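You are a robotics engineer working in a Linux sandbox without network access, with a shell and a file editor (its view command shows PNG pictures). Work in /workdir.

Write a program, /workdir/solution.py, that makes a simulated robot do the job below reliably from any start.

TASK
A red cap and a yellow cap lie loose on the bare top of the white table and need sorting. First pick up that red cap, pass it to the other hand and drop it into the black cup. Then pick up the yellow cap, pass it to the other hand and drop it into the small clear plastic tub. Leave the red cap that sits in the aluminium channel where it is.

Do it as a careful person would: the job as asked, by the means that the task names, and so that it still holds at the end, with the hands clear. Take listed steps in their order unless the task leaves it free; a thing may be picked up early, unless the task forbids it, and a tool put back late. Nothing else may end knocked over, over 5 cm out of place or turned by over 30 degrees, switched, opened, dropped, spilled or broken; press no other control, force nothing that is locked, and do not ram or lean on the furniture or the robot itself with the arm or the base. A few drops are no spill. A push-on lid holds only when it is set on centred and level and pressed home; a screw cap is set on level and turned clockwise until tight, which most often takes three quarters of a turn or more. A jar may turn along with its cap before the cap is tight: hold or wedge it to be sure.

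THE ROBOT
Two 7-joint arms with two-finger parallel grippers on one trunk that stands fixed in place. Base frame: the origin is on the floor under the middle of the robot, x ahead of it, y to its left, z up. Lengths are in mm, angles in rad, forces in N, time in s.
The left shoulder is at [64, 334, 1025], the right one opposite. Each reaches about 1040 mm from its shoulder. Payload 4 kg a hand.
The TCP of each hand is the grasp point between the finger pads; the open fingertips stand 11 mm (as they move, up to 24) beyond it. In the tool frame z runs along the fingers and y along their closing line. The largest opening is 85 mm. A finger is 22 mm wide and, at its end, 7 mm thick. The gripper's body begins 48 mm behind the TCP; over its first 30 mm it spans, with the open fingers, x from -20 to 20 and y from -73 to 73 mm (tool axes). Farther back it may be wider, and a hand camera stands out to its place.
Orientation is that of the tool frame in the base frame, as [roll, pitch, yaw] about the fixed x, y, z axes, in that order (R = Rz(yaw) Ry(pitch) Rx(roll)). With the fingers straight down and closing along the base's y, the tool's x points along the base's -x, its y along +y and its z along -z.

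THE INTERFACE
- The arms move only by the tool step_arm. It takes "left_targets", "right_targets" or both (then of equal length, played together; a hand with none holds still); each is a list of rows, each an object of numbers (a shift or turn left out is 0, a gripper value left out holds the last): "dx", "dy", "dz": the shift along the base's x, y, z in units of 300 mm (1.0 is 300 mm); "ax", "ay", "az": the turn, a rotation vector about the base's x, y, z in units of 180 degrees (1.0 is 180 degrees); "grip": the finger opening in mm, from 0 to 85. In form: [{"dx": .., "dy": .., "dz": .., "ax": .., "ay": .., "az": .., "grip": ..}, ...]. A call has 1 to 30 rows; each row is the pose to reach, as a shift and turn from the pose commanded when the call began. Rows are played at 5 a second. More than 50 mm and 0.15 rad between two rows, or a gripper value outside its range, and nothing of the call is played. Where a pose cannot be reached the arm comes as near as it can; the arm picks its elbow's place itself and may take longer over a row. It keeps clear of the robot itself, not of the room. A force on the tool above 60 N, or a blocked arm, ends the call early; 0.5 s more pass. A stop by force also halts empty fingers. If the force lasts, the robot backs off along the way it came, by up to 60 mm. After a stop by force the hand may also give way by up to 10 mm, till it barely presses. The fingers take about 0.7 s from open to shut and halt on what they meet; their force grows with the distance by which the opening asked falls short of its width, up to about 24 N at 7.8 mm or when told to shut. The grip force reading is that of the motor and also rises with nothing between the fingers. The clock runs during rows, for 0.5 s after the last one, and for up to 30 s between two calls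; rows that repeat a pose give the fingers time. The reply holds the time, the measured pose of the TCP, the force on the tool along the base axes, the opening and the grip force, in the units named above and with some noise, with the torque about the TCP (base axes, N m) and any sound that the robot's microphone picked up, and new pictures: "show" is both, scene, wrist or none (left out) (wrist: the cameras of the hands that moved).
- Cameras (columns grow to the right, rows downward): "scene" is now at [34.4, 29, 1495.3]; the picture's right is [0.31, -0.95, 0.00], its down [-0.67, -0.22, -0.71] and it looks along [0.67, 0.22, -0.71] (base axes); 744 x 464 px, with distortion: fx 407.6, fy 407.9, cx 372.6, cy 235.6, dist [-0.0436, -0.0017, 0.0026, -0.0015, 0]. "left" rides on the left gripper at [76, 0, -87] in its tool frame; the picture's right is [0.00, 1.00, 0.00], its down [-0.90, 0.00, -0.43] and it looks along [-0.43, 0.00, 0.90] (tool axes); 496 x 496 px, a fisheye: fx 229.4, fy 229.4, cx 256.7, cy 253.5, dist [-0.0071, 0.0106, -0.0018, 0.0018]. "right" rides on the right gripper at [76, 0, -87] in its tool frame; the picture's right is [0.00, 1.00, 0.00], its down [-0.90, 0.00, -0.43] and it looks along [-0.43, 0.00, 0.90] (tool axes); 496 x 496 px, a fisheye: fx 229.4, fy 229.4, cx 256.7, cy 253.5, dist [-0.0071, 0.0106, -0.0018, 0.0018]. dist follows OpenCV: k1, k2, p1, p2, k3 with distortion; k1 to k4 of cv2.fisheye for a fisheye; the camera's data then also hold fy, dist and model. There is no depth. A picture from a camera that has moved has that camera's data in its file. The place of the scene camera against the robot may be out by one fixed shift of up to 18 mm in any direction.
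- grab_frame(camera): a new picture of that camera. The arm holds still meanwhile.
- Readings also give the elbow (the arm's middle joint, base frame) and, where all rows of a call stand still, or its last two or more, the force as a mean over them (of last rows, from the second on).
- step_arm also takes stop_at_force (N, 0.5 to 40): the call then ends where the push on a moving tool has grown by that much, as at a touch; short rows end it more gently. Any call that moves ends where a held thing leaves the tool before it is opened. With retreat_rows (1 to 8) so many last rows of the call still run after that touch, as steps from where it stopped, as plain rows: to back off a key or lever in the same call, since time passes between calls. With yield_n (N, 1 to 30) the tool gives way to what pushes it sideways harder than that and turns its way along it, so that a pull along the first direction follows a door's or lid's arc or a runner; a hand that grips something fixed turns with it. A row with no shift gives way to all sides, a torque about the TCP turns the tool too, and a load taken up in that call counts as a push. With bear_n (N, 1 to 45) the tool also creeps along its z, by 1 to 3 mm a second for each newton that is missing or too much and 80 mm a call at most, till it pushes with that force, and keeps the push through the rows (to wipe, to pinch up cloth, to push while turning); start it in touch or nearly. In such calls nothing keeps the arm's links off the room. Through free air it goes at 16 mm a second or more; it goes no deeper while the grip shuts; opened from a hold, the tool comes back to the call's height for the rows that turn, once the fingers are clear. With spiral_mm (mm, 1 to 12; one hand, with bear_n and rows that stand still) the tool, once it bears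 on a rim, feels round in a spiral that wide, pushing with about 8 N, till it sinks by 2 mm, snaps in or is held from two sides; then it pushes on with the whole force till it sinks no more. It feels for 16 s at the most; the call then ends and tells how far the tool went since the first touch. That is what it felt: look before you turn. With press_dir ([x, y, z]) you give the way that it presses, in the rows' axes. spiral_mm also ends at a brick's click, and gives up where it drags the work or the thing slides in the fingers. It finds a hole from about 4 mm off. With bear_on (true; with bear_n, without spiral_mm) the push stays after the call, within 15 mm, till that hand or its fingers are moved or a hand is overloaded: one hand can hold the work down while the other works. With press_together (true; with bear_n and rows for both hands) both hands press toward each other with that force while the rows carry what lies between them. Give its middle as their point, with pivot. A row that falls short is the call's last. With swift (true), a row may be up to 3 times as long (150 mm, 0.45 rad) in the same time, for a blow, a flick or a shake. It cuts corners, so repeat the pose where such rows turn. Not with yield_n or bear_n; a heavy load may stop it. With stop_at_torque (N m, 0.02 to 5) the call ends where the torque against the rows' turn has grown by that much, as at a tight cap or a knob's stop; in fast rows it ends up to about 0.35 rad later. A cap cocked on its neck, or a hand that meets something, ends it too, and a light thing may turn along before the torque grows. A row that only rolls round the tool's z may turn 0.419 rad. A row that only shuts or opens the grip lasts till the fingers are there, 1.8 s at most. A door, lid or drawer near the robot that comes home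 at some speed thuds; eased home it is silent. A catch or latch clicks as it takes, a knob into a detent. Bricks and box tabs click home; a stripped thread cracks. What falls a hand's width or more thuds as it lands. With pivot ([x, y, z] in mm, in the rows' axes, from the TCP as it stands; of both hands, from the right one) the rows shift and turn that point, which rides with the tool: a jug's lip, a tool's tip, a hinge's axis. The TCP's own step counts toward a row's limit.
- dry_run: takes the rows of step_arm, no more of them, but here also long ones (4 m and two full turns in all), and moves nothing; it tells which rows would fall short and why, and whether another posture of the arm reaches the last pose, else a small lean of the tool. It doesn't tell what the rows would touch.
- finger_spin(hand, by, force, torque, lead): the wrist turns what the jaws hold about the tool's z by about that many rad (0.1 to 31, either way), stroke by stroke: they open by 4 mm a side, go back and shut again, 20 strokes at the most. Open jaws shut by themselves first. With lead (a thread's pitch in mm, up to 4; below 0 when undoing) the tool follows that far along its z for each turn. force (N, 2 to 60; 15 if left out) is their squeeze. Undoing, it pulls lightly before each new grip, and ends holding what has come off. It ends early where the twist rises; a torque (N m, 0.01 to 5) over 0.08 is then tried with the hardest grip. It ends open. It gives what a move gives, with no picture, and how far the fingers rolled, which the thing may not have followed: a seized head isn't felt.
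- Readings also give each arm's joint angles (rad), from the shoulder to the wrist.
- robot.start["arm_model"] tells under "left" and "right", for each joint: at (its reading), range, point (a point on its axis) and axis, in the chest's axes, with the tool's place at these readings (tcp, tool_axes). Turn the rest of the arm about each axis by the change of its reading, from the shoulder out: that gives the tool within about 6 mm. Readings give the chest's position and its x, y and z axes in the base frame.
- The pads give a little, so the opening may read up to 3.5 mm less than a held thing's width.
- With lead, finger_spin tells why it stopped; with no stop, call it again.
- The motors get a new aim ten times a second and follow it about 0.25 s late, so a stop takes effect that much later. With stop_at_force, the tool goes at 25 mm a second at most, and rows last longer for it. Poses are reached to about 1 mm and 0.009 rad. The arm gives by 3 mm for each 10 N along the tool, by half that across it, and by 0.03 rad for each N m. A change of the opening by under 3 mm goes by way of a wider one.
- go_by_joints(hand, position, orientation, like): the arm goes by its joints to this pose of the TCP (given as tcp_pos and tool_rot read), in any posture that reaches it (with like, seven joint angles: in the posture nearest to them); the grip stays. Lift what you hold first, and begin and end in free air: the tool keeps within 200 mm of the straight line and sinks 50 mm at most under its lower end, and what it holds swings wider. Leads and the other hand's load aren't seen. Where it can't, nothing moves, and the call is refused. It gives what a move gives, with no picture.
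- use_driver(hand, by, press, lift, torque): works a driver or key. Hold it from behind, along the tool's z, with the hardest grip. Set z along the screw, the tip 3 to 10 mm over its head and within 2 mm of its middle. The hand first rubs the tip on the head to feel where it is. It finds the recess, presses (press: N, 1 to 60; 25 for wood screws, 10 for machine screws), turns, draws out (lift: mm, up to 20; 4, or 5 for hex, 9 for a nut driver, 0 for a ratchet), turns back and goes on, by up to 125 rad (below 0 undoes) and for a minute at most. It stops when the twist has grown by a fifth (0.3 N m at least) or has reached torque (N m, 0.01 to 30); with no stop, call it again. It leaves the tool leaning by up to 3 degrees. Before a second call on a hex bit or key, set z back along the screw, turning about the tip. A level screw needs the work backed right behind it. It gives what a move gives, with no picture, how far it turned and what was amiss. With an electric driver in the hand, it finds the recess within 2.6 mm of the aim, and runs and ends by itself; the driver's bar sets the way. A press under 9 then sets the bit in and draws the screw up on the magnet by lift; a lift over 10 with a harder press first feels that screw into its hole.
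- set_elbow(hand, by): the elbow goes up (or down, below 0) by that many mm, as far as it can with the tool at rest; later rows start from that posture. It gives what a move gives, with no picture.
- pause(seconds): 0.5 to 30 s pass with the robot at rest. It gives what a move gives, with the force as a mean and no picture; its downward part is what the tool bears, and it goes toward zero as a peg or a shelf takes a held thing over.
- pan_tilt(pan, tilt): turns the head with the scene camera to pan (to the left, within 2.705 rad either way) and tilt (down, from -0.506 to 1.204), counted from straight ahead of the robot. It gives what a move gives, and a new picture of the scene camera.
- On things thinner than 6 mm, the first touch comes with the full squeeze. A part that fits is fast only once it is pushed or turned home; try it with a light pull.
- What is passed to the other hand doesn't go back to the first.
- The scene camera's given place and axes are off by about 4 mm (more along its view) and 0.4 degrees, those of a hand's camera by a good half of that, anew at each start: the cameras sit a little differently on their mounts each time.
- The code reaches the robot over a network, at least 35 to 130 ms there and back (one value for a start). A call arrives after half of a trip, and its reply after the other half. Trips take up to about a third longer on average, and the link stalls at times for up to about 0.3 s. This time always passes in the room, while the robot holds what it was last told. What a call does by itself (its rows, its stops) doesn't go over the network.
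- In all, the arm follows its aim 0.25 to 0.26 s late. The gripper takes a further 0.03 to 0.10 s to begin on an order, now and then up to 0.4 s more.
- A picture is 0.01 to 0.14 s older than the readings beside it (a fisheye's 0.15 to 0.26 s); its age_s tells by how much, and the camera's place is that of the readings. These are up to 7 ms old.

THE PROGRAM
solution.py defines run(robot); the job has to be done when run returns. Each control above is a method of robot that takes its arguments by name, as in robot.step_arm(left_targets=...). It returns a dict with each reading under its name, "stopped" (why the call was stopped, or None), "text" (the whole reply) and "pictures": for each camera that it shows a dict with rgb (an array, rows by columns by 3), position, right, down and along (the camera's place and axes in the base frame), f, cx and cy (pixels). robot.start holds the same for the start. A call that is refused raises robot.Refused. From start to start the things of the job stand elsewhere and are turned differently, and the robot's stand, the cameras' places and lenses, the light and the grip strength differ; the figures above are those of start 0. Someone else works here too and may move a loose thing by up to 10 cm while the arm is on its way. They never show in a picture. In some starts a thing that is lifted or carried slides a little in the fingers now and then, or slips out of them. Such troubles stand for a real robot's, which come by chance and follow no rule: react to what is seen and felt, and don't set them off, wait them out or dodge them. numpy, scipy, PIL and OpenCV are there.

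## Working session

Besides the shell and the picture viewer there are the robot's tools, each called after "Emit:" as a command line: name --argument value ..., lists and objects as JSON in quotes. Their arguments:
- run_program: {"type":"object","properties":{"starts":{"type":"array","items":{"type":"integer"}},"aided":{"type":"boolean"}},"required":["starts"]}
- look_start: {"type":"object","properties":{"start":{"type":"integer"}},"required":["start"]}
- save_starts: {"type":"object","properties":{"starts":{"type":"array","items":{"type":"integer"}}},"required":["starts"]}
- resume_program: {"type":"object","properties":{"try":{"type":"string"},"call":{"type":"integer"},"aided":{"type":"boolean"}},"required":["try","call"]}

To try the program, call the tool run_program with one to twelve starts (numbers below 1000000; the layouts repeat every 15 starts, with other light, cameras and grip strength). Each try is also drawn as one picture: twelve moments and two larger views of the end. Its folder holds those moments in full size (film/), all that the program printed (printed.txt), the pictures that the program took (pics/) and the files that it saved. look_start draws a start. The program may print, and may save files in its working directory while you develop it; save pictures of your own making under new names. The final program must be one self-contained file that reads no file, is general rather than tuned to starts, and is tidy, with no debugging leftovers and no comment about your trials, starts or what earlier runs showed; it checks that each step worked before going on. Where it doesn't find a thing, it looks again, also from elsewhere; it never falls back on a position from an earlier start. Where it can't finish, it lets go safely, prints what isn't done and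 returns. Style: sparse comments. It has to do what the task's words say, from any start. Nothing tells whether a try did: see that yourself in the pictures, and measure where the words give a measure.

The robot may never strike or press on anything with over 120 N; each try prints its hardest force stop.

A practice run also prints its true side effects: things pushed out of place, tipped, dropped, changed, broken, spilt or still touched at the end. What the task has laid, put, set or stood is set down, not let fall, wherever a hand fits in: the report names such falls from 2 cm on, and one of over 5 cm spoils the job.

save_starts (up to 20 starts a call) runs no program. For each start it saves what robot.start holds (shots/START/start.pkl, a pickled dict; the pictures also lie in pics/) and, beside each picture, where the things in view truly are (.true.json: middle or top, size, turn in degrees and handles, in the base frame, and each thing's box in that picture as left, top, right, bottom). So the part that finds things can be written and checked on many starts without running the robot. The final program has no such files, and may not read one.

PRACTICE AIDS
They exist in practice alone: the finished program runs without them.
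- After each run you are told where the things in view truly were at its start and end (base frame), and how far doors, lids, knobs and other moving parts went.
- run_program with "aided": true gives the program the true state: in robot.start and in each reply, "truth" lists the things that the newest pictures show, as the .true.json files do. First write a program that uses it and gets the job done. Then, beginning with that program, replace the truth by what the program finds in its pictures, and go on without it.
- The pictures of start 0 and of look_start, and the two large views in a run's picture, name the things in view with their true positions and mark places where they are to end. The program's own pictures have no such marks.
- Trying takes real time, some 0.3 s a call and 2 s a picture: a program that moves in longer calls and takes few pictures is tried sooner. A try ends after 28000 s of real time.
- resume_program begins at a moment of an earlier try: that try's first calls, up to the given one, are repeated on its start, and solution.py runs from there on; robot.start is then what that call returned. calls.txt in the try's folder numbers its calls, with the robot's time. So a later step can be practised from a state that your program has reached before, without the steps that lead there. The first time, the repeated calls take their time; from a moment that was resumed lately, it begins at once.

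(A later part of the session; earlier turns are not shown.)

Emit:
run_program --starts '[0]' --aided true

```text
start 0: the program ran to its end; ended at 39 s after 40 calls; force stops 0; side effects: sensor cable is still touched; picture: runs/002_start0/film.png
truly, at the start (base frame, mm): red plastic cap middle [661.0, 419.0, 855.0], turned -152.0 degrees; sorting cup middle [765.0, -143.0, 882.0], turned -29.0 degrees; yellow plastic cap middle [515.0, 161.0, 855.0], turned -170.0 degrees; spare parts box middle [612.0, -3.0, 880.0], turned -19.0 degrees
truly, at the end (base frame, mm): red plastic cap middle [585.0, 13.0, 859.0], turned -153.0 degrees; sorting cup middle [765.0, -143.0, 882.0], turned -29.0 degrees; yellow plastic cap middle [515.0, 161.0, 855.0], turned -170.0 degrees; spare parts box middle [612.0, -3.0, 880.0], turned -19.0 degrees; clear tape strip middle [757.0, 112.0, 850.0], turned -90.0 degrees; blue air hose middle [929.0, -37.0, 857.0]; vacuum regulator knob middle [1022.0, -218.0, 883.0], turned to -0.0 degrees (shut -60.0, open 60.0)
truly, parts that move: top left table drawer slides from 0 (shut) to 380 (open) mm: 0 at the start, 0 to 0 on the way, 0 at the end; pen release button slides from 0 (shut) to 2 (open) mm: -0 at the start, -0 to -0 on the way, -0 at the end; vacuum regulator knob turns from -60 (shut) to 60 (open) degrees: -0 at the start, -0 to -0 on the way, -0 at the end
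orearm on something outside); the commanded pose is now the measured one
right [636.4, -155.9, 1068.7] [-1.595, -0.082, -0.192] [0.6, 0.0, 0.6] 0.2 20.1 [-0.805, 1.216, -1.178, 1.506, -0.679, 0.86, 0.518] None
left [578.4, 29.6, 1051.1] [-1.915, -1.569, -2.799] [0.0, 0.3, -0.2] 55.2 0.2 [2.464, -1.679, 1.386, 1.62, 0.344, 0.674, 1.265] None
left [580.4, 119.9, 1050.8] [-0.403, -1.569, 1.972] [0.9, -0.1, -0.6] 55.2 0.0 [2.314, -1.703, 1.351, 1.576, 0.319, 0.873, 1.285] None
{'red plastic cap': {'name': 'red plastic cap', 'centre': [585.0, 13.0, 859.0], 'size': [30.0, 24.0, 10.0], 'yaw': -153.0, 'tilt': 180, 'foot_top_z': [854.0, 863.0]}, 'sorting cup': {'name': 'sorting cup', 'centre': [765.0, -143.0, 882.0], 'size': [70.0, 68.0, 64.0], 'yaw': -29.0, 'tilt': 0, 'foot_top_z': [850.0, 914.0]}, 'yellow plastic cap': {'name': 'yellow plastic cap', 'centre': [515.0, 161.0, 855.0], 'size': [30.0, 24.0, 10.0], 'yaw': -170.0, 'tilt': 0, 'foot_top_z': [850.0, 859.0]}, 'spare parts box': {'name': 'spare parts box', 'centre': [612.0, -3.0, 880.0], 'size': [162.0, 90.0, 61.0], 'yaw': -19.0, 'tilt': 0, 'foot_top_z': [850.0, 911.0]}, 'aluminium channel': {'name': 'aluminium channel', 'centre': [766.0, 532.0, 856.0], 'size': [128.0, 34.0, 12.0], 'yaw': -91.0, 'tilt': 0, 'foot_top_z': [850.0, 861.0]}, 'vacuum pen': {'name': 'vacuum pen', 'centre': [903.0, 442.0, 860.0], 'size': [120.0, 21.0, 21.0], 'yaw': 106.0, 'tilt': 0, 'foot_top_z': [850.0, 871.0]}, 'clear tape strip': {'name': 'clear tape strip', 'centre': [757.0, 112.0, 850.0], 'size': [168.0, 19.0, 0.0], 'yaw': -90.0, 'tilt': 0, 'foot_top_z': [850.0, 851.0]}, 'top left table drawer': {'name': 'top left table drawer', 'centre': [679.0, 544.0, 587.0], 'handles': [[445.0, 543.0, 646.0]], 'moves': 'slides', 'axis': [-1.0, 0.0, 0.0], 'now':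 0.0, 'shut_open': [0.0, 380.0]}, 'pen release button': {'name': 'pen release button', 'centre': [900.0, 454.0, 872.0], 'handles': [[900.0, 454.0, 874.0]], 'moves': 'slides', 'axis': [0.0, 0.0, -1.0], 'now': -0.0, 'shut_open': [0.0, 2.0]}, 'blue air hose': {'name': 'blue air hose', 'centre': [929.0, -37.0, 857.0], 'corners': [[1106.0, -260.0, 899.0], [919.0, 386.0, 860.0], [919.0, 386.0, 860.0], [950.0, -273.0, 855.0]], 'top_z': 899.0}, 'vacuum regulator knob': {'name': 'vacuum regulator knob', 'centre': [1022.0, -218.0, 883.0], 'handles': [[1021.0, -219.0, 883.0]], 'moves': 'turns', 'axis': [0.46, 0.89, 0.0], 'pivot': [1025.0, -211.0, 883.0], 'now': -0.0, 'shut_open': [-60.0, 60.0]}}
```

```bash
cd /workdir; ls runs/002_start0 runs/002_start0/*/; cat runs/002_start0/printed.txt | cut -c1-900 | head -120
```

```text
runs/002_start0:
calls.txt
film
film.png
log.pkl
pics
printed.txt
solution.py

runs/002_start0/film/:
00_0s.png
01_6s.png
02_13s.png
03_14s.png
04_14s.png
05_19s.png
06_29s.png
07_30s.png
08_31s.png
09_34s.png
10_39s.png
11_39s.png

runs/002_start0/pics/:
000_left.json
000_left.png
000_right.json
000_right.png
000_scene.json
000_scene.png
006_scene.json
006_scene.png
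007_scene.json
007_scene.png
010_left.json
010_left.png
012_left.json
012_left.png
014_left.json
014_left.png
015_scene.json
015_scene.png
017_left.json
017_left.png
020_left.json
020_left.png
023_left.json
023_left.png
027_left.json
027_left.png
028_right.json
028_right.png
029_scene.json
029_scene.png
031_left.json
031_left.png
032_right.json
032_right.png
033_scene.json
033_scene.png
035_left.json
035_left.png
036_right.json
036_right.png
037_scene.json
037_scene.png
039_left.json
039_left.png
040_right.json
040_right.png
043_left.json
043_left.png
044_right.json
044_right.png
[{'name': 'red plastic cap', 'centre': [661.0, 419.0, 855.0], 'size': [30.0, 24.0, 10.0], 'yaw': -152.0, 'tilt': 0, 'foot_top_z': [850.0, 859.0]}, {'name': 'sorting cup', 'centre': [765.0, -143.0, 882.0], 'size': [70.0, 68.0, 64.0], 'yaw': -29.0, 'tilt': 0, 'foot_top_z': [850.0, 914.0]}, {'name': 'yellow plastic cap', 'centre': [515.0, 161.0, 855.0], 'size': [30.0, 24.0, 10.0], 'yaw': -170.0, 'tilt': 0, 'foot_top_z': [850.0, 859.0]}, {'name': 'spare parts box', 'centre': [612.0, -3.0, 880.0], 'size': [162.0, 90.0, 61.0], 'yaw': -19.0, 'tilt': 0, 'foot_top_z': [850.0, 911.0]}]
left [379.2, 431.1, 1150.0] [-3.14, -0.002, 3.141] [0.0, -0.3, -0.8] 85.2 0.1 [1.587, -0.396, 1.388, 1.503, 0.391, 1.705, 2.983] None
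right [379.5, -431.0, 1150.0] [3.14, 0.0, 3.14] [0.2, 1.2, 0.2] 85.3 0.1 [-1.33, 0.588, -1.84, 1.449, 0.583, 1.819, 2.742] None
left [379.8, 429.6, 1150.2] [3.138, 0.002, -1.569] [0.2, -0.5, 0.1] 85.2 0.1 [1.569, -0.099, 1.789, 1.501, 0.099, 1.621, 1.794] None
right [380.1, -429.9, 1150.1] [-3.14, 0.003, 1.572] [-0.2, -0.7, -0.2] 85.3 0.0 [-1.388, 0.244, -1.382, 1.447, 0.244, 1.648, 1.6] None
left [380.0, 430.1, 1150.1] [3.141, 0.002, 0.005] [0.3, 0.3, -0.4] 85.2 0.0 [1.689, -0.066, 1.963, 1.501, 0.063, 1.618, 0.272] None
right [379.7, -429.6, 1150.3] [-3.14, -0.004, 0.0] [0.5, 0.3, -0.2] 85.3 0.1 [-1.171, 0.117, -0.977, 1.454, 0.096, 1.618, 0.202] None
clock: 13.8
left_tcp_pos: [380.0, 430.0, 1150.0]
left_tool_rot: [-3.142, 0.002, 0.002]
left_contact_force: [0.1, 0.1, -0.6]
left_moment: [-0.02, 0.02, -0.02]
left_gripper_width: 85.2
left_grasp_force: 0.1
left_joint angles: [1.689, -0.066, 1.963, 1.501, 0.063, 1.618, 0.276]
left_elbow: [74.2, 351.0, 1443.4]
right_tcp_pos: [379.8, -429.7, 1150.2]
right_tool_rot: [-3.14, -0.003, 0.003]
right_contact_force: [-0.8, -1.0, -0.7]
right_moment: [-0.05, -0.02, -0.02]
right_gripper_width: 85.3
right_grasp_force: 0.1
right_joint angles: [-1.171, 0.119, -0.979, 1.454, 0.096, 1.618, 0.204]
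right_elbow: [69.3, -371.2, 1443.2]
chest position: [0.2, 0.2, 1024.8]
chest axes: [[1.0, 0.0, 0.0], [0.0, 1.0, 0.0], [0.0, 0.0, 1.0]]
head pan, tilt: [-0.002, 0.799] dict_keys(['stopped', 'text', 'clock', 'left_tcp_pos', 'left_tool_rot', 'left_contact_force', 'left_moment', 'left_gripper_width', 'left_grasp_force', 'left_joint angles', 'left_elbow', 'right_tcp_pos', 'right_tool_rot', 'right_contact_force', 'right_moment', 'right_gripper_width', 'right_grasp_force', 'right_joint angles', 'right_elbow', 'chest position', 'chest axes', 'head pan, tilt', 'truth', 'pictures'])
taken dict_keys(['stopped', 'text', 'taken', 'truth', 'pictures'])
{'stopped': None, 'text': 'left hand would fall short: row 1 (row 1: joint 6 at its end (1 is at the shoulder); short by 342.0 mm and 0.0 rad; no clear posture reaches the last pose from here)', 'left hand would fall short': 'row 1 (row 1: joint 6 at its end (1 is at the shoulder); short by 342.0 mm and 0.0 rad; no clear posture reaches the last pose from here)', 'truth': [{'name': 'red plastic cap', 'centre': [661.0, 419.0, 855.0], 'size': [30.0, 24.0, 10.0], 'yaw': -152.0, 'tilt': 0, 'foot_top_z': [850.0, 859.0]}, {'name': 'sorting cup', 'centre': [765.0, -143.0, 882.0], 'size': [70.0, 68.0, 64.0], 'yaw': -29.0, 'tilt': 0, 'foot_top_z': [850.0, 914.0]}, {'name': 'yellow plastic cap', 'centre': [515.0, 161.0, 855.0], 'size': [30.0, 24.0, 10.0], 'yaw': -170.0, 'tilt': 0, 'foot_top_z': [850.0, 859.0]}, {'name': 'spare parts box', 'centre': [612.0, -3.0, 880.0], 'size': [162.0, 90.0, 61.0]
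left [660.5, 418.7, 1004.2] [-3.141, 0.0, -1.084] [-0.6, 0.2, 0.9] 85.2 0.1 [2.604, -0.937, 2.049, 0.869, 0.803, 1.669, 0.871] None
left [661.3, 419.8, 915.5] [3.14, -0.002, -1.087] [0.5, 1.0, -0.8] 50.5 0.1 [2.555, -1.009, 2.087, 1.065, 0.831, 1.464, 0.801] None
left [660.8, 419.6, 883.5] [-3.141, -0.002, -1.079] [-0.1, -0.8, -0.7] 50.5 0.1 [2.545, -1.042, 2.098, 1.119, 0.857, 1.398, 0.764] None
left [661.4, 419.1, 871.0] [-3.141, -0.002, -1.077] [-0.7, 0.1, 0.4] 50.5 0.1 [2.545, -1.058, 2.101, 1.134, 0.871, 1.377, 0.754] stopped in row 6 (left hand): the force on the tool changed by as much as was asked; the commanded pose now lies on the row's line, as far along as the tool got
left [661.3, 418.9, 874.1] [-3.141, -0.002, -1.079] [0.3, 0.9, -0.3] 50.5 0.1 [2.545, -1.054, 2.098, 1.131, 0.869, 1.382, 0.756] None
left [661.4, 418.8, 873.8] [-3.138, 0.005, -1.079] [0.2, -0.3, 0.4] 30.0 24.0 [2.55, -1.052, 2.103, 1.133, 0.874, 1.382, 0.75] None
clock: 22.7
left_tcp_pos: [661.4, 418.8, 873.8]
left_tool_rot: [-3.138, 0.005, -1.079]
left_contact_force: [0.2, -0.3, 0.4]
left_mean force: [0.42, -0.2, 0.04]
left_moment: [0.0, 0.02, 0.01]
left_gripper_width: 30.0
left_grasp_force: 24.0
left_joint angles: [2.55, -1.052, 2.103, 1.133, 0.874, 1.382, 0.75]
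left_elbow: [371.8, 520.3, 1237.3]
right_tcp_pos: [379.9, -429.6, 1150.3]
right_tool_rot: [-3.14, -0.003, 0.003]
right_contact_force: [-0.1, 0.6, 0.4]
right_mean force: [-0.12, -0.13, 0.09]
right_moment: [0.02, 0.01, -0.02]
right_gripper_width: 85.3
right_grasp_force: 0.0
right_joint angles: [-1.171, 0.119, -0.979, 1.454, 0.096, 1.618, 0.204]
right_elbow: [69.3, -371.2, 1443.2]
left joints allow a turn about the tool's z of: [2.443, -4.189]
chest position: [0.2, 0.2, 1024.8]
chest axes: [[1.0, 0.0, 0.0], [0.0, 1.0, 0.0], [0.0, 0.0, 1.0]]
head pan, tilt: [-0.002, 0.799]
left [660.6, 418.3, 952.0] [-3.138, 0.005, -1.079] [-0.5, 0.0, 0.2] 30.0 24.2 [2.567, -0.979, 2.049, 1.004, 0.836, 1.548, 0.805] None
left [581.3, 99.6, 1048.5] [-0.213, -1.566, 1.782] [-0.6, 0.5, 0.5] 30.0 23.3 [2.351, -1.703, 1.367, 1.578, 0.318, 0.831, 1.295] None
right [583.9, -160.9, 1066.1] [-1.585, -0.037, -0.021] [0.4, 0.3, -1.0] 50.4 0.1 [-0.812, 1.225, -1.157, 1.487, -0.6, 1.052, 0.438] None
left [579.4, 29.1, 1048.7] [-2.206, -1.569, -2.517] [-1.2, -2.8, -0.9] 30.0 23.8 [2.468, -1.684, 1.386, 1.606, 0.342, 0.689, 1.274] stopped in row 3 (right hand): the arm was blocked (forearm on something outside); the commanded pose is now the measured one
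right [625.9, -167.2, 1065.4] [-1.585, -0.057, -0.155] [-0.6, 0.3, 0.0] 50.4 0.1 [-0.817, 1.229, -1.166, 1.489, -0.654, 0.927, 0.487] stopped in row 3 (right hand): the arm was blocked (forearm on something outside); the commanded pose is now the measured one
left [582.1, 31.2, 1049.7] [-1.606, -1.569, -3.109] [0.3, 0.4, -0.3] 30.0 23.5 [2.466, -1.682, 1.384, 1.606, 0.344, 0.684, 1.271] stopped in row 3 (right hand): the arm was blocked (forearm on something outside); the commanded pose is now the measured one
right [628.1, -154.1, 1069.6] [-1.588, -0.077, -0.166] [0.7, 0.0, -0.1] 50.4 0.1 [-0.806, 1.22, -1.18, 1.508, -0.668, 0.885, 0.508] stopped in row 3 (right hand): the arm was blocked (forearm on something outside); the commanded pose is now the measured one
left [581.4, 28.8, 1049.4] [-1.522, -1.569, 3.089] [0.1, -0.1, 0.6] 30.0 23.6 [2.471, -1.682, 1.386, 1.607, 0.344, 0.679, 1.271] stopped in row 8 (right hand): the arm was blocked (forearm on something outside); the commanded pose is now the measured one
right [637.2, -156.1, 1068.7] [-1.593, -0.08, -0.194] [-0.1, -0.5, 0.3] 50.4 0.1 [-0.806, 1.218, -1.178, 1.506, -0.681, 0.859, 0.518] stopped in row 8 (right hand): the arm was blocked (forearm on something outside); the commanded pose is now the measured one
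right [636.4, -155.9, 1068.7] [-1.595, -0.082, -0.192] [0.6, 0.0, 0.6] 0.2 20.1 [-0.805, 1.216, -1.178, 1.506, -0.679, 0.86, 0.518] None
left [578.4, 29.6, 1051.1] [-1.915, -1.569, -2.799] [0.0, 0.3, -0.2] 55.2 0.2 [2.464, -1.679, 1.386, 1.62, 0.344, 0.674, 1.265] None
left [580.4, 119.9, 1050.8] [-0.403, -1.569, 1.972] [0.9, -0.1, -0.6] 55.2 0.0 [2.314, -1.703, 1.351, 1.576, 0.319, 0.873, 1.285] None
{'red plastic cap': {'name': 'red plastic cap', 'centre': [585.0, 13.0, 859.0], 'size': [30.0, 24.0, 10.0], 'yaw': -153.0, 'tilt': 180, 'foot_top_z': [854.0, 863.0]}, 'sorting cup': {'name': 'sorting cup', 'centre': [765.0, -143.0, 882.0], 'size': [70.0, 68.0, 64.0], 'yaw': -29.0, 'tilt': 0, 'foot_top_z': [850.0, 914.0]}, 'yellow plastic cap': {'name': 'yellow plastic cap', 'centre': [515.0, 161.0, 855.0], 'size': [30.0, 24.0, 10.0], 'yaw': -170.0, 'tilt': 0, 'foot_top_z': [850.0, 859.0]}, 'spare parts box': {'name': 'spare parts box', 'centre': [612.0, -3.0, 880.0], 'size': [162.0, 90.0, 61.0], 'yaw': -19.0, 'tilt': 0, 'foot_top_z': [850.0, 911.0]}, 'aluminium channel': {'name': 'aluminium channel', 'centre': [766.0, 532.0, 856.0], 'size': [128.0, 34.0, 12.0], 'yaw': -91.0, 'tilt': 0, 'foot_top_z': [850.0, 861.0]}, 'vacuum pen': {'name': 'vacuum pen', 'centre': [903.0, 442.0, 860.0], 's
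```

View /workdir/runs/002_start0/film.png

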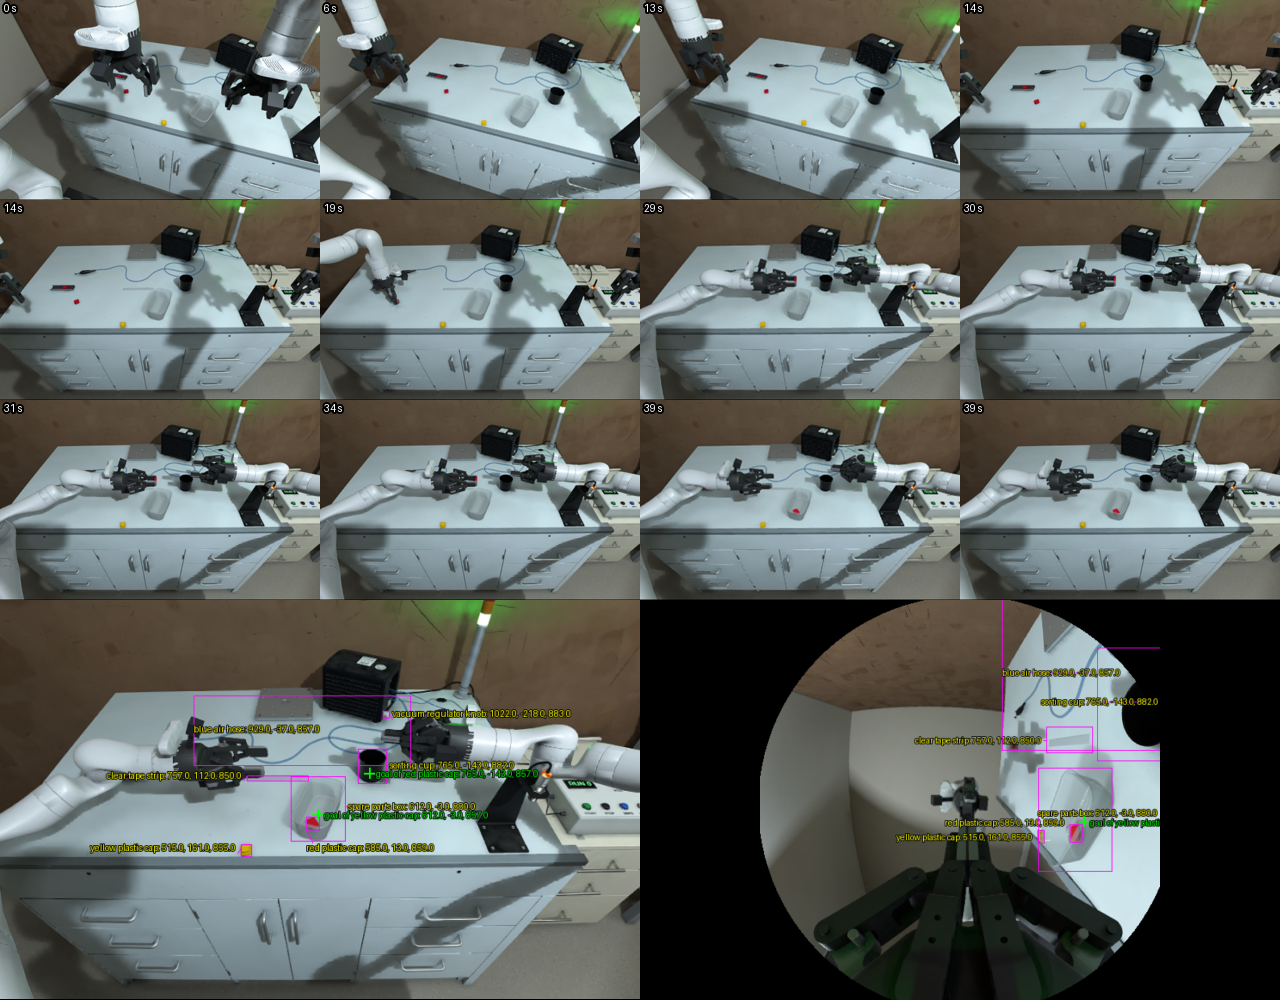

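```bash
cd /workdir/runs/002_start0/pics; cat > /workdir/dev/mont.py <<'E'
import sys,cv2,numpy as np
def mont(ims,cols,out):
    h=max(i.shape[0] for i in ims);w=max(i.shape[1] for i in ims)
    rows=(len(ims)+cols-1)//cols
    M=np.zeros((rows*h,cols*w,3),np.uint8)
    for k,i in enumerate(ims): M[k//cols*h:k//cols*h+i.shape[0],k%cols*w:k%cols*w+i.shape[1]]=i
    cv2.imwrite(out,M)
if __name__=='__main__':
    mont([cv2.imread(f) for f in sys.argv[3:]],int(sys.argv[2]),sys.argv[1])
E
python3 /workdir/dev/mont.py /tmp/a.png 3 010_left.png 012_left.png 014_left.png 020_left.png 023_left.png 027_left.png
python3 -c "
import cv2,sys
sys.path.append('/workdir/dev')
from mont import mont
f=lambda n,x,y:cv2.resize(cv2.imread(n)[y:y+120,x:x+160],None,fx=4,fy=4,interpolation=cv2.INTER_CUBIC)
mont([f('012_left.png',176,170),f('014_left.png',176,210),f('023_left.png',176,230),f('029_scene.png',280,150)],2,'/tmp/b.png')
cv2.imwrite('/tmp/c.png',cv2.resize(cv2.imread('007_scene.png'),None,fx=2,fy=2,interpolation=cv2.INTER_CUBIC))"
```

```text
(no output)
```

View /tmp/a.png

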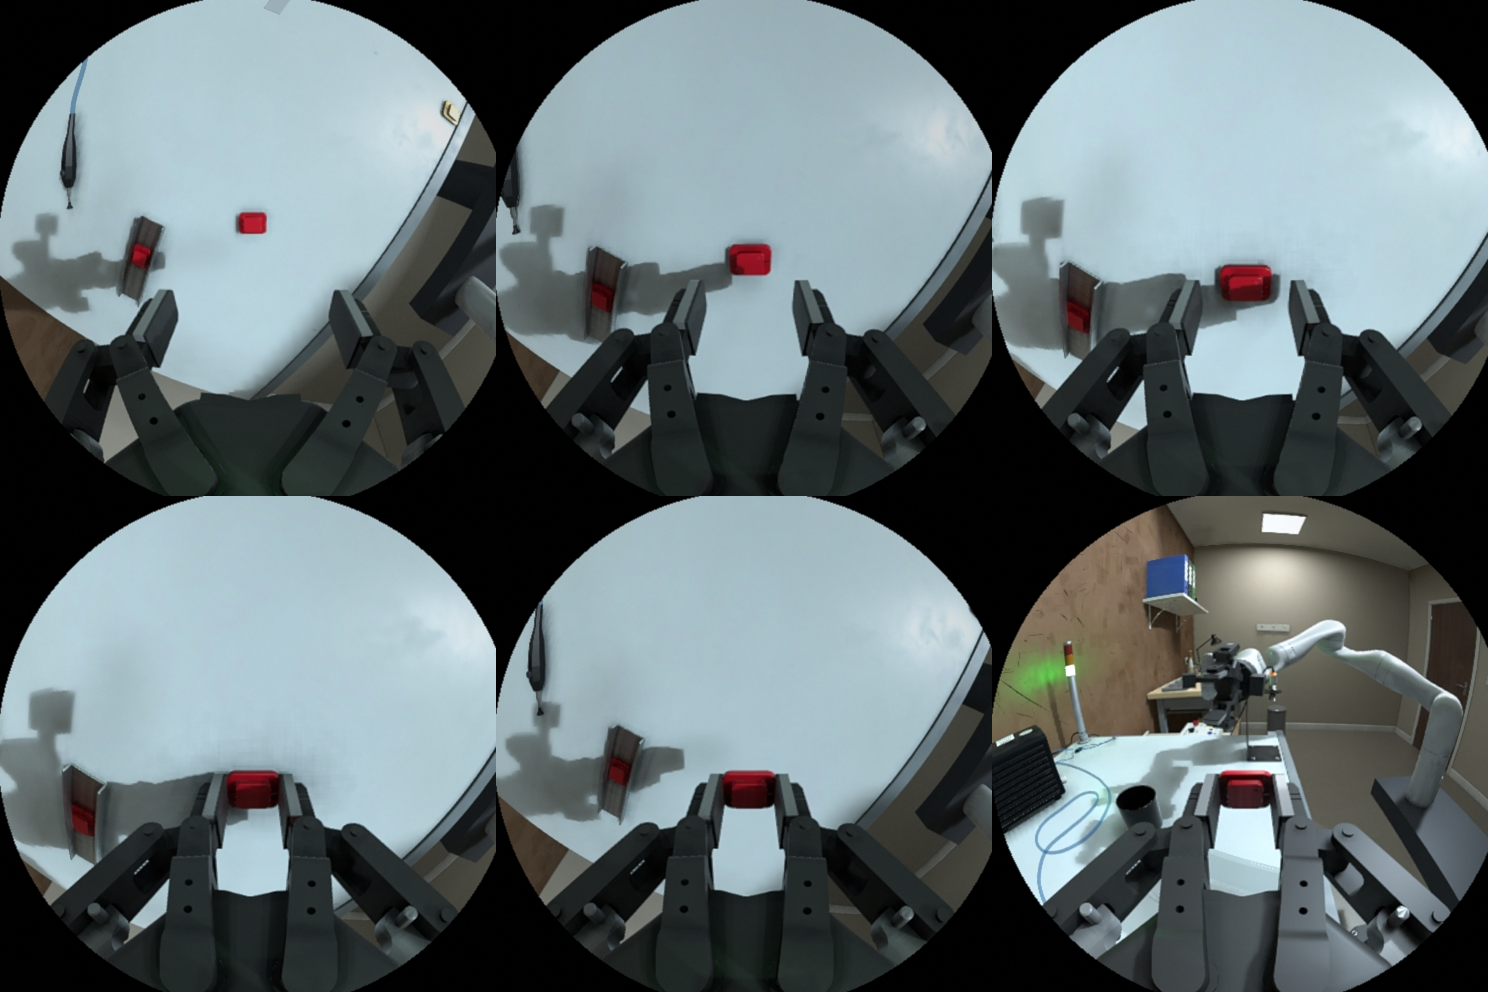

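View /tmp/b.png

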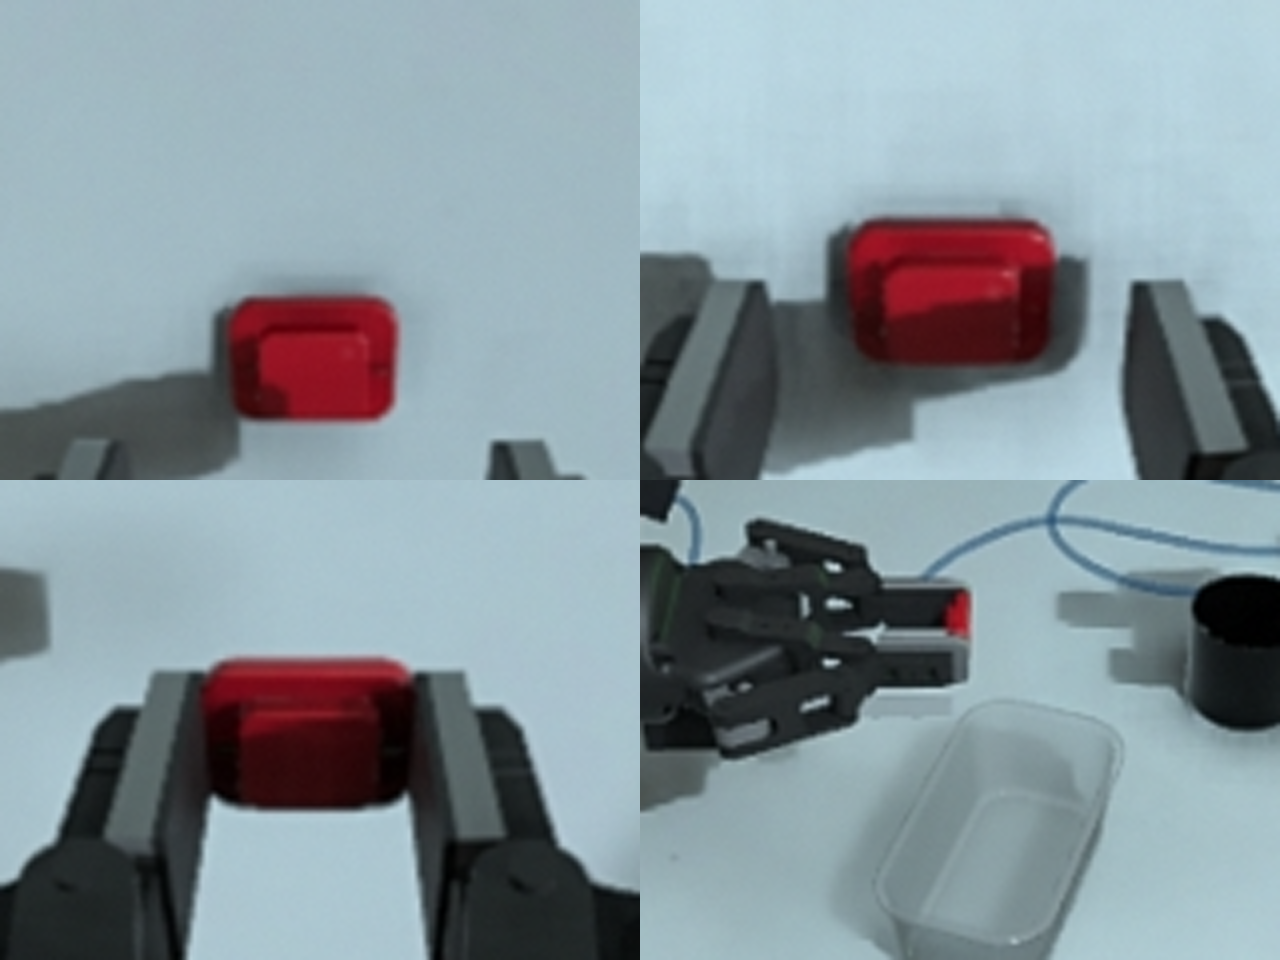

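View /tmp/c.png

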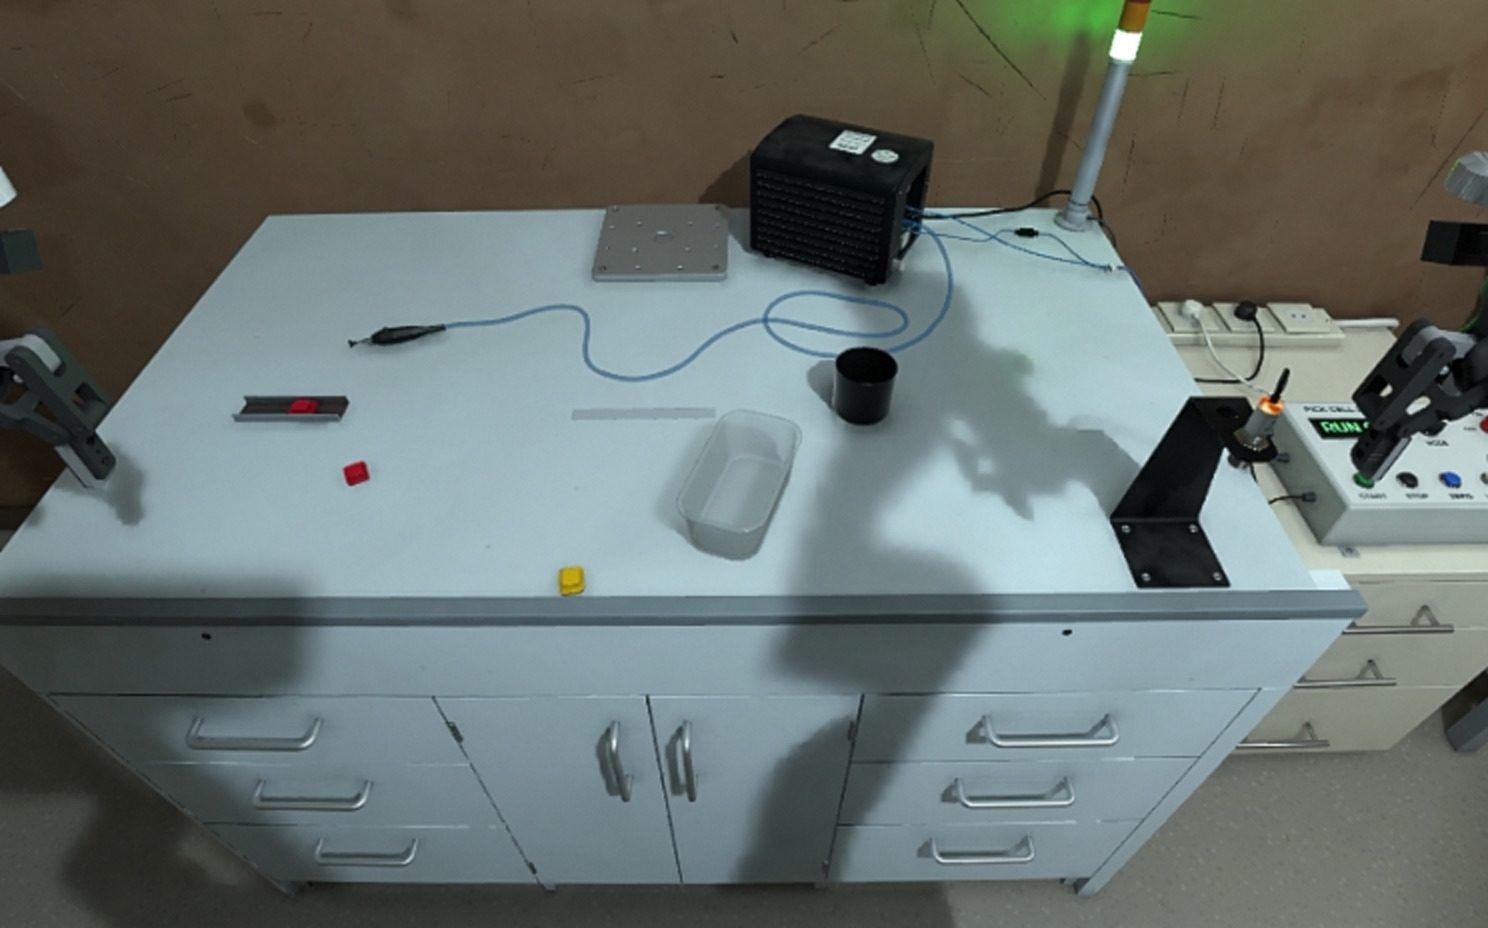

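```bash
cd /workdir; df -h . /tmp | cat; cat > dev/view.py <<'E'
import numpy as np, cv2, json
class View:
    def __init__(s,p):
        s.rgb=p['rgb']; s.pos=np.array(p['position'],float)
        s.axes=np.array([p['right'],p['down'],p['along']],float)
        s.K=np.array([[p['f'],0,p['cx']],[0,p.get('fy',p['f']),p['cy']],[0,0,1.]]); s.dist=np.array(p['dist'],float); s.fish=p['model']=='fisheye'
    def project(s,P):
        P=np.asarray(P,float); c=(P-s.pos)@s.axes.T; d=s.dist
        x,y,z=c[...,0],c[...,1],c[...,2]
        if s.fish:
            r=np.hypot(x,y)+1e-9; t=np.arctan2(r,z); t2=t*t
            k=t*(1+t2*(d[0]+t2*(d[1]+t2*(d[2]+t2*d[3]))))/r; u,v=x*k,y*k
        else:
            x,y=x/z,y/z; r2=x*x+y*y; k=1+r2*(d[0]+r2*(d[1]+r2*d[4]))
            u=x*k+2*d[2]*x*y+d[3]*(r2+2*x*x); v=y*k+d[2]*(r2+2*y*y)+2*d[3]*x*y
        return np.stack([u*s.K[0,0]+s.K[0,2],v*s.K[1,1]+s.K[1,2]],-1)
    def rays(s,px):
        px=np.asarray(px,float).reshape(-1,1,2)
        n=(cv2.fisheye.undistortPoints(px,s.K,s.dist) if s.fish else cv2.undistortPoints(px,s.K,s.dist)).reshape(-1,2)
        r=np.c_[n,np.ones(len(n))]@s.axes
        return r/np.linalg.norm(r,axis=1)[:,None]
    def plane(s,px,z):
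        r=s.rays(px); return s.pos+r*((z-s.pos[2])/r[:,2])[:,None]
    def ortho(s,x0,x1,y0,y1,z,res):
        X,Y=np.meshgrid(np.arange(x1,x0,-res),np.arange(y1,y0,-res),indexing='ij')
        uv=s.project(np.stack([X,Y,X*0+z],-1)).astype(np.float32)
        return cv2.remap(s.rgb,uv[...,0],uv[...,1],cv2.INTER_CUBIC)
def load(f):
    p=json.load(open(f+'.json')); p['rgb']=cv2.imread(f+'.png')[...,::-1].copy(); return View(p)
def tri(vs,pxs):
    A=np.zeros((3,3));b=np.zeros(3)
    for v,p in zip(vs,pxs):
        r=v.rays(p)[0];M=np.eye(3)-np.outer(r,r);A+=M;b+=M@v.pos
    return np.linalg.solve(A,b)
E
cat > /tmp/t.py <<'E'
import sys;sys.path.append('/workdir/dev')
from view import *
from mont import mont
v=load('runs/002_start0/pics/007_scene')
print(v.plane(np.array([[1112,520],[1200,520],[1228,587],[1138,587],[268,215],[1095,208],[1318,585],[570,594]])/2,850))
for z in (1000,1050,1100): print(v.plane(np.array([[1285,370],[1190,397]])/2,z))
ims=[]
for s in range(15):
    v=load(f'shots/{s}/pics/000_scene')
    o=v.ortho(350,1250,-800,900,850,3.5)[...,::-1].copy()
    for x in (500,1000): cv2.line(o,(0,int((1250-x)/3.5)),(999,int((1250-x)/3.5)),(0,0,255),1)
    for y in (-500,0,500): cv2.line(o,(int((900-y)/3.5),0),(int((900-y)/3.5),999),(0,0,255),1)
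    ims.append(o)
mont(ims,3,'/tmp/a.png')
E
python3 /tmp/t.py
```

```text
Filesystem      Size  Used Avail Use% Mounted on
/dev/vda        252G  1.4G   80G   2% /
/dev/vda        252G  1.4G   80G   2% /
[[ 593.81841693 -387.35840627  850.        ]
 [ 593.67233088 -482.7944001   850.        ]
 [ 506.68825233 -476.98180511  850.        ]
 [ 507.31750383 -385.97917495  850.        ]
 [1254.26353895  779.56919638  850.        ]
 [1271.3376301  -579.0990456   850.        ]
 [ 508.35543396 -571.04611294  850.        ]
 [ 500.70091864  167.87445714  850.        ]]
[[ 659.77055869 -536.20799847 1000.        ]
 [ 617.46079122 -421.94128843 1000.        ]]
[[ 596.84843736 -481.95617676 1050.        ]
 [ 558.82103502 -379.2549232  1050.        ]]
[[ 533.92631604 -427.70435505 1100.        ]
 [ 500.18127882 -336.56855798 1100.        ]]
```

View /tmp/a.png

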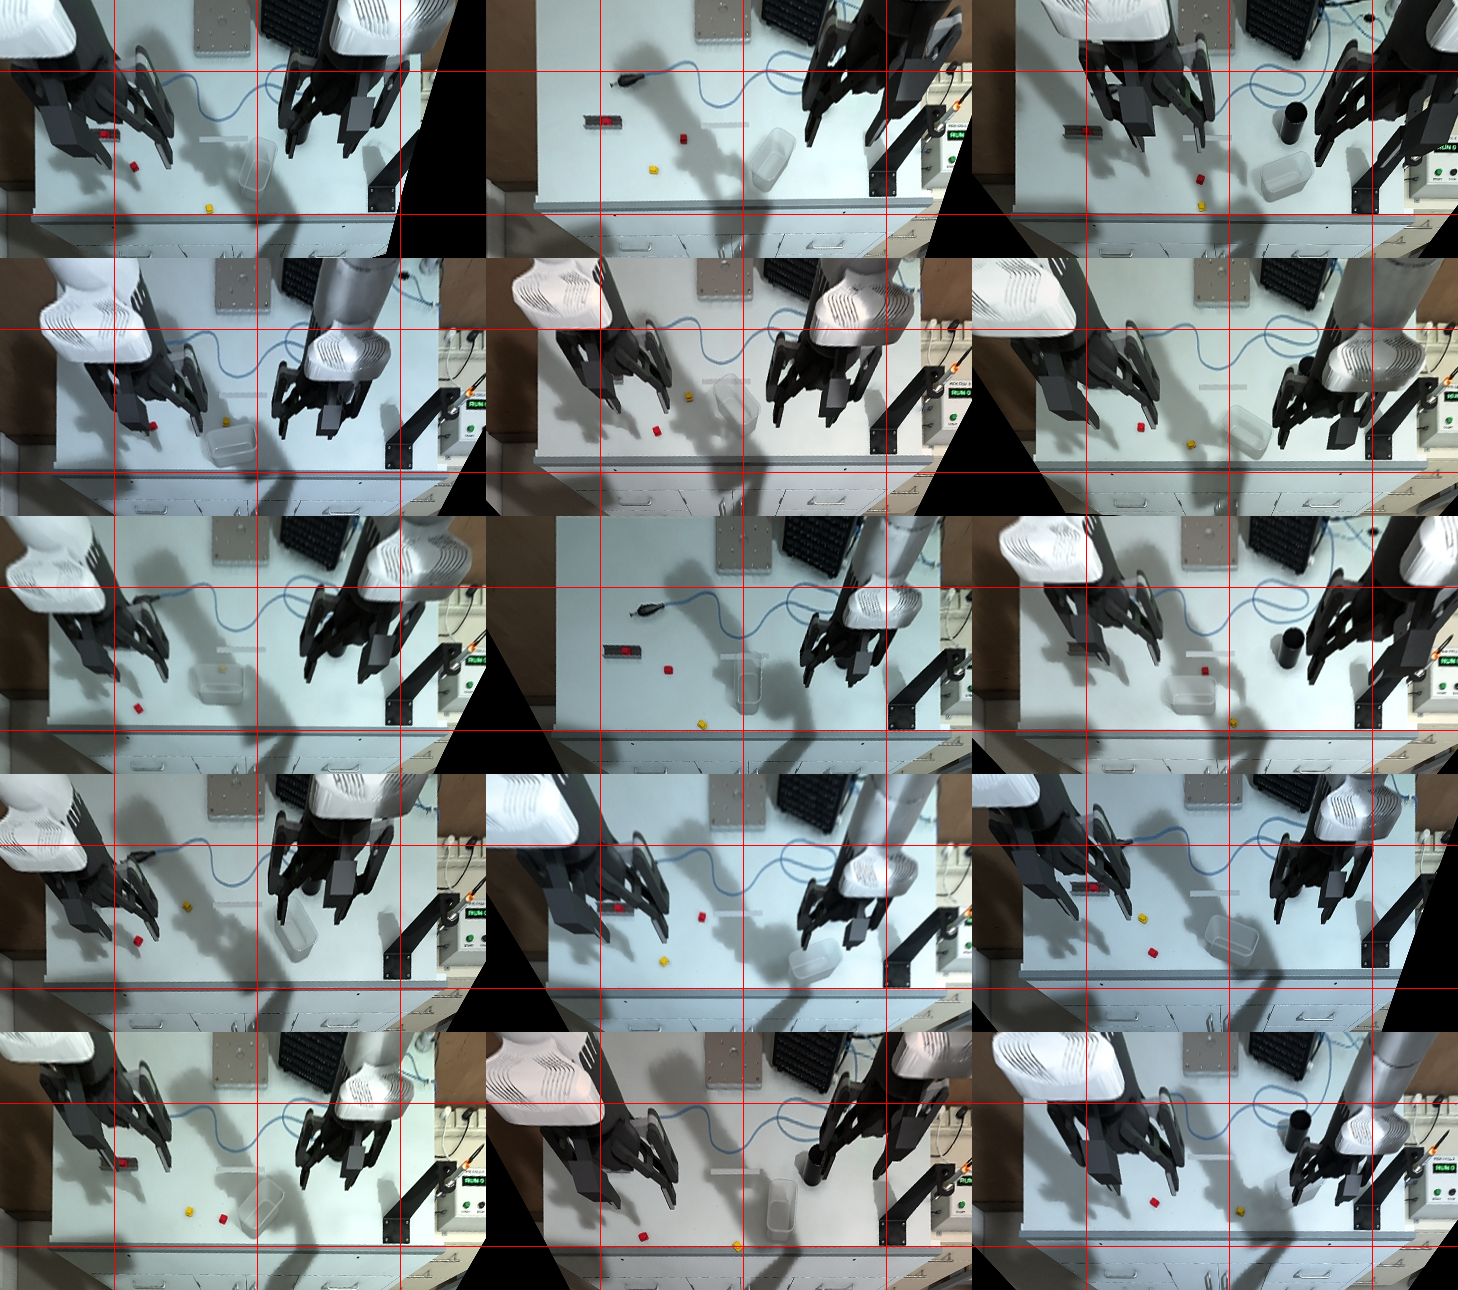

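```bash
cd /workdir; cat > dev/p1.py <<'E'
import numpy as np, cv2, pickle
from scipy.spatial.transform import Rotation as Rot
TABLE=850.
SH={'left':np.array([64,334,1025.]),'right':np.array([64,-334,1025.])}
SIDE={'left':1,'right':-1}
UP=np.array([0,0,1.])
def turn(axis,deg): return Rot.from_rotvec(np.asarray(axis,float)*np.radians(deg)).as_matrix()
def down(yaw): return turn(UP,yaw)@np.diag([1.,-1,-1])
def wrap(a,p=360): return (a+p/2)%p-p/2
def tip(w): return 24-57.15+np.sqrt(57.15**2-(w/2-6.2)**2)
def bearing(h,p): d=p-SH[h]; return np.degrees(np.arctan2(d[1],d[0]))
def aim(h,tips,yaw,axis=None,reach=715):
    if axis is None:
        b=np.radians(bearing(h,tips)); axis=np.array([np.sin(b),-np.cos(b),0])
    for lean in range(0,50,2):
        R=turn(axis,lean)@down(yaw)
        if np.linalg.norm(tips-333*R[:,2]-SH[h])<reach: return R,lean
    return R,lean
class B:
    def __init__(s,robot):
        s.r=robot; s.st=robot.start; s.truth={}; s.note(robot.start); s.log=[]
    def note(s,rep):
        if 'left_tcp_pos' in rep: s.st=rep
        for t in rep.get('truth',[]) or []: s.truth[t['name']]=t
        return rep
    def pose(s,h):
        return np.array(s.st[h+'_tcp_pos'],float),Rot.from_euler('xyz',s.st[h+'_tool_rot']).as_matrix()
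    def move(s,goals,step=40,hold=2,tag='',**kw):
        d={};n=1
        for h,(p,R,g) in goals.items():
            p0,R0=s.pose(h)
            dp=np.zeros(3) if p is None else np.array(p)-p0
            w=np.zeros(3) if R is None else Rot.from_matrix(R@R0.T).as_rotvec()
            d[h]=(dp,w,g); n=max(n,int(np.ceil(np.linalg.norm(dp)/step)),int(np.ceil(np.linalg.norm(w)/0.125)))
        n=min(n,30-hold)
        a={}
        for h,(dp,w,g) in d.items():
            rows=[]
            for i in list(range(1,n+1))+[n]*hold:
                r=dict(zip(('dx','dy','dz','ax','ay','az'),map(float,np.r_[dp/300,w/np.pi]*i/n)))
                if g is not None: r['grip']=float(g)
                rows.append(r)
            a[h+'_targets']=rows
        rep=s.note(s.r.step_arm(**a,**kw))
        for h,(p,R,g) in goals.items():
            p1,R1=s.pose(h)
            print(tag,h[0],rep[h+'_tcp_pos'],'err',0 if p is None else round(np.linalg.norm(p1-p),1),0 if R is None else round(np.degrees(Rot.from_matrix(R@R1.T).magnitude()),1),'F',rep[h+'_contact_force'],'w',rep[h+'_gripper_width'],np.round(rep[h+'_joint angles'],1).tolist(),'el',np.round(rep[h+'_elbow']).tolist(),(rep['stopped'] or '')[:110])
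        return rep
    def pic(s,c,tag=''):
        rep=s.note(s.r.grab_frame(camera=c))
        p=dict(rep['pictures'][c]); p['png']=cv2.imencode('.png',p.pop('rgb'))[1]
        s.log.append(dict(cam=c,tag=tag,pic=p,st={k:v for k,v in s.st.items() if k not in('pictures','text')},truth=dict(s.truth)))
        return rep
    def save(s): pickle.dump(s.log,open('log.pkl','wb'))
def park(h): return np.array([380,430*SIDE[h],1150.])
def run(robot):
    b=B(robot)
    try: job(b,robot)
    finally: b.save()
def job(b,robot):
    b.move({h:(park(h),None,None) for h in SH},hold=0)
    b.move({h:(None,down(-90*SIDE[h]),None) for h in SH},hold=0)
    b.move({h:(None,down(0),None) for h in SH},tag='park')
    b.note(robot.pan_tilt(pan=0.0,tilt=0.8)); b.pic('scene','survey')
    for y in (-200,50):
        t=np.array([600,y,1060.]); R,_=aim('right',t,bearing('right',t))
        b.move({'right':(t-11*R[:,2],R,85)},tag='survey'); b.pic('right','survey')
    b.move({'right':(park('right'),down(0),None)})
    for name,box in (('red plastic cap','sorting cup'),('yellow plastic cap','spare parts box')):
        b.pic('scene','before')
        t=b.truth[name]; c=np.array(t['centre']); c[2]=t['foot_top_z'][0]
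        yaw=bearing('left',c)
        R,_=aim('left',c+100*UP,yaw); b.move({'left':(c-(120+11)*R[:,2],R,85)},tag='hover'); b.pic('left','hover '+name)
        t=b.truth[name]; c=np.array(t['centre']); c[2]=t['foot_top_z'][0]
        best=None
        for k in range(2):
            y=yaw+wrap(t['yaw']+90+90*k-yaw,180); span=(30,24)[k]
            ax=down(y)[:,1]; R,lean=aim('left',c+20*UP,y,ax,722)
            cost=lean*2+10*k+(60*abs(ax[0]) if c[0]<530 else 0)
            if best is None or cost<best[0]: best=(cost,R,lean,span,y)
        _,R,lean,span,y=best; print('grasp',name,lean,span,y)
        w=span+14; low=11*np.sin(np.radians(lean))
        b.move({'left':(c+(75+low)*UP-tip(w)*R[:,2],R,w)},tag='pre0'); b.pic('left','pre0 '+name)
        b.move({'left':(c+(16+low)*UP-tip(w)*R[:,2],R,w)},tag='pre'); b.pic('left','pre '+name)
        c=np.array(b.truth[name]['centre']); c[2]=b.truth[name]['foot_top_z'][0]
        b.move({'left':(c+(16+low)*UP-tip(w)*R[:,2],R,w)},tag='pre')
        b.move({'left':(c+(-6+low)*UP-tip(w)*R[:,2],R,w)},step=2,hold=0,stop_at_force=4,tag='touch')
        p,_=b.pose('left'); print('touch height',p[2]+tip(w)*R[2,2]-low)
        b.move({'left':(p+(tip(span)-tip(w)+0.4)*UP,R,w)},tag='back'); b.pic('left','at '+name)
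        b.move({'left':(None,None,0)},tag='close')
        p,_=b.pose('left')
        b.move({'left':(p+25*UP,None,None)},step=12,tag='lift'); b.pic('left','held '+name)
        R2,_=aim('left',c+110*UP,y)
        b.move({'left':(c+110*UP-23*R2[:,2],R2,None)},hold=0,tag='lift2')
        H=np.array([640,80,1060.]); a=np.radians(10)
        z=np.array([0,-np.cos(a),np.sin(a)]); x=np.array([0,np.sin(a),np.cos(a)]); C=np.c_[x,np.cross(z,x),z]
        RG=C@down(y).T@R
        xt=np.array([1.,0,0]); RT=np.c_[xt,np.cross(-z,xt),-z]
        other=54-span
        b.move({'left':(H-(tip(span)-low)*RG[:,2],RG,None),'right':(H+z*(70+tip(other)),RT,other+24)},tag='meet')
        b.pic('left','meet '+name);b.pic('right','meet '+name)
        b.move({'right':(H+z*(15+tip(other)),RT,None)},tag='near'); b.pic('right','near '+name)
        b.move({'right':(H+z*(-10+tip(other)),RT,None)},step=4,stop_at_force=6,tag='in'); b.pic('right','in '+name)
        b.move({'right':(None,None,0)},tag='take')
        b.move({'left':(None,None,span+20)},hold=3,tag='let')
        b.move({'left':(b.pose('left')[0]-60*z,None,None)},step=20,tag='off'); b.pic('right','taken '+name)
        if b.st['right_gripper_width']<10: print('LOST'); 
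        t=b.truth[box]; g=np.array(t['centre']); g[2]=t['foot_top_z'][1]
        yw=bearing('right',g)
        if box!='sorting cup': yw+=wrap(t['yaw']+90-yw,180)
        R,lean=aim('right',g+90*UP,yw)
        b.move({'left':(park('left'),down(0),85),'right':(g+90*UP-23*R[:,2],R,None)},tag='over'); b.pic('right','over '+box)
        t=b.truth[box]; g=np.array(t['centre']); g[2]=t['foot_top_z'][1]
        R,lean=aim('right',g+20*UP,yw,reach=722); print('drop lean',lean)
        b.move({'right':(g-(25+23)*R[:,2],R,None)},tag='rim'); b.pic('right','rim '+box)
        b.move({'right':(g+(20-23)*R[:,2],R,None)},step=5,stop_at_force=4,tag='inside'); b.pic('right','inside '+box)
        b.move({'right':(None,None,other+6)},hold=3,tag='drop')
        b.move({'right':(g-(25+23)*R[:,2],R,None)},step=15,tag='out'); b.pic('right','out '+box)
        R,lean=aim('right',g+90*UP,yw)
        b.move({'right':(g+90*UP-23*R[:,2],R,85)},tag='check'); b.pic('right','check '+box)
        b.move({'right':(park('right'),down(0),None)},tag='park')
    b.pic('scene','end')
E
cp dev/p1.py solution.py
```

```text
(no output)
```

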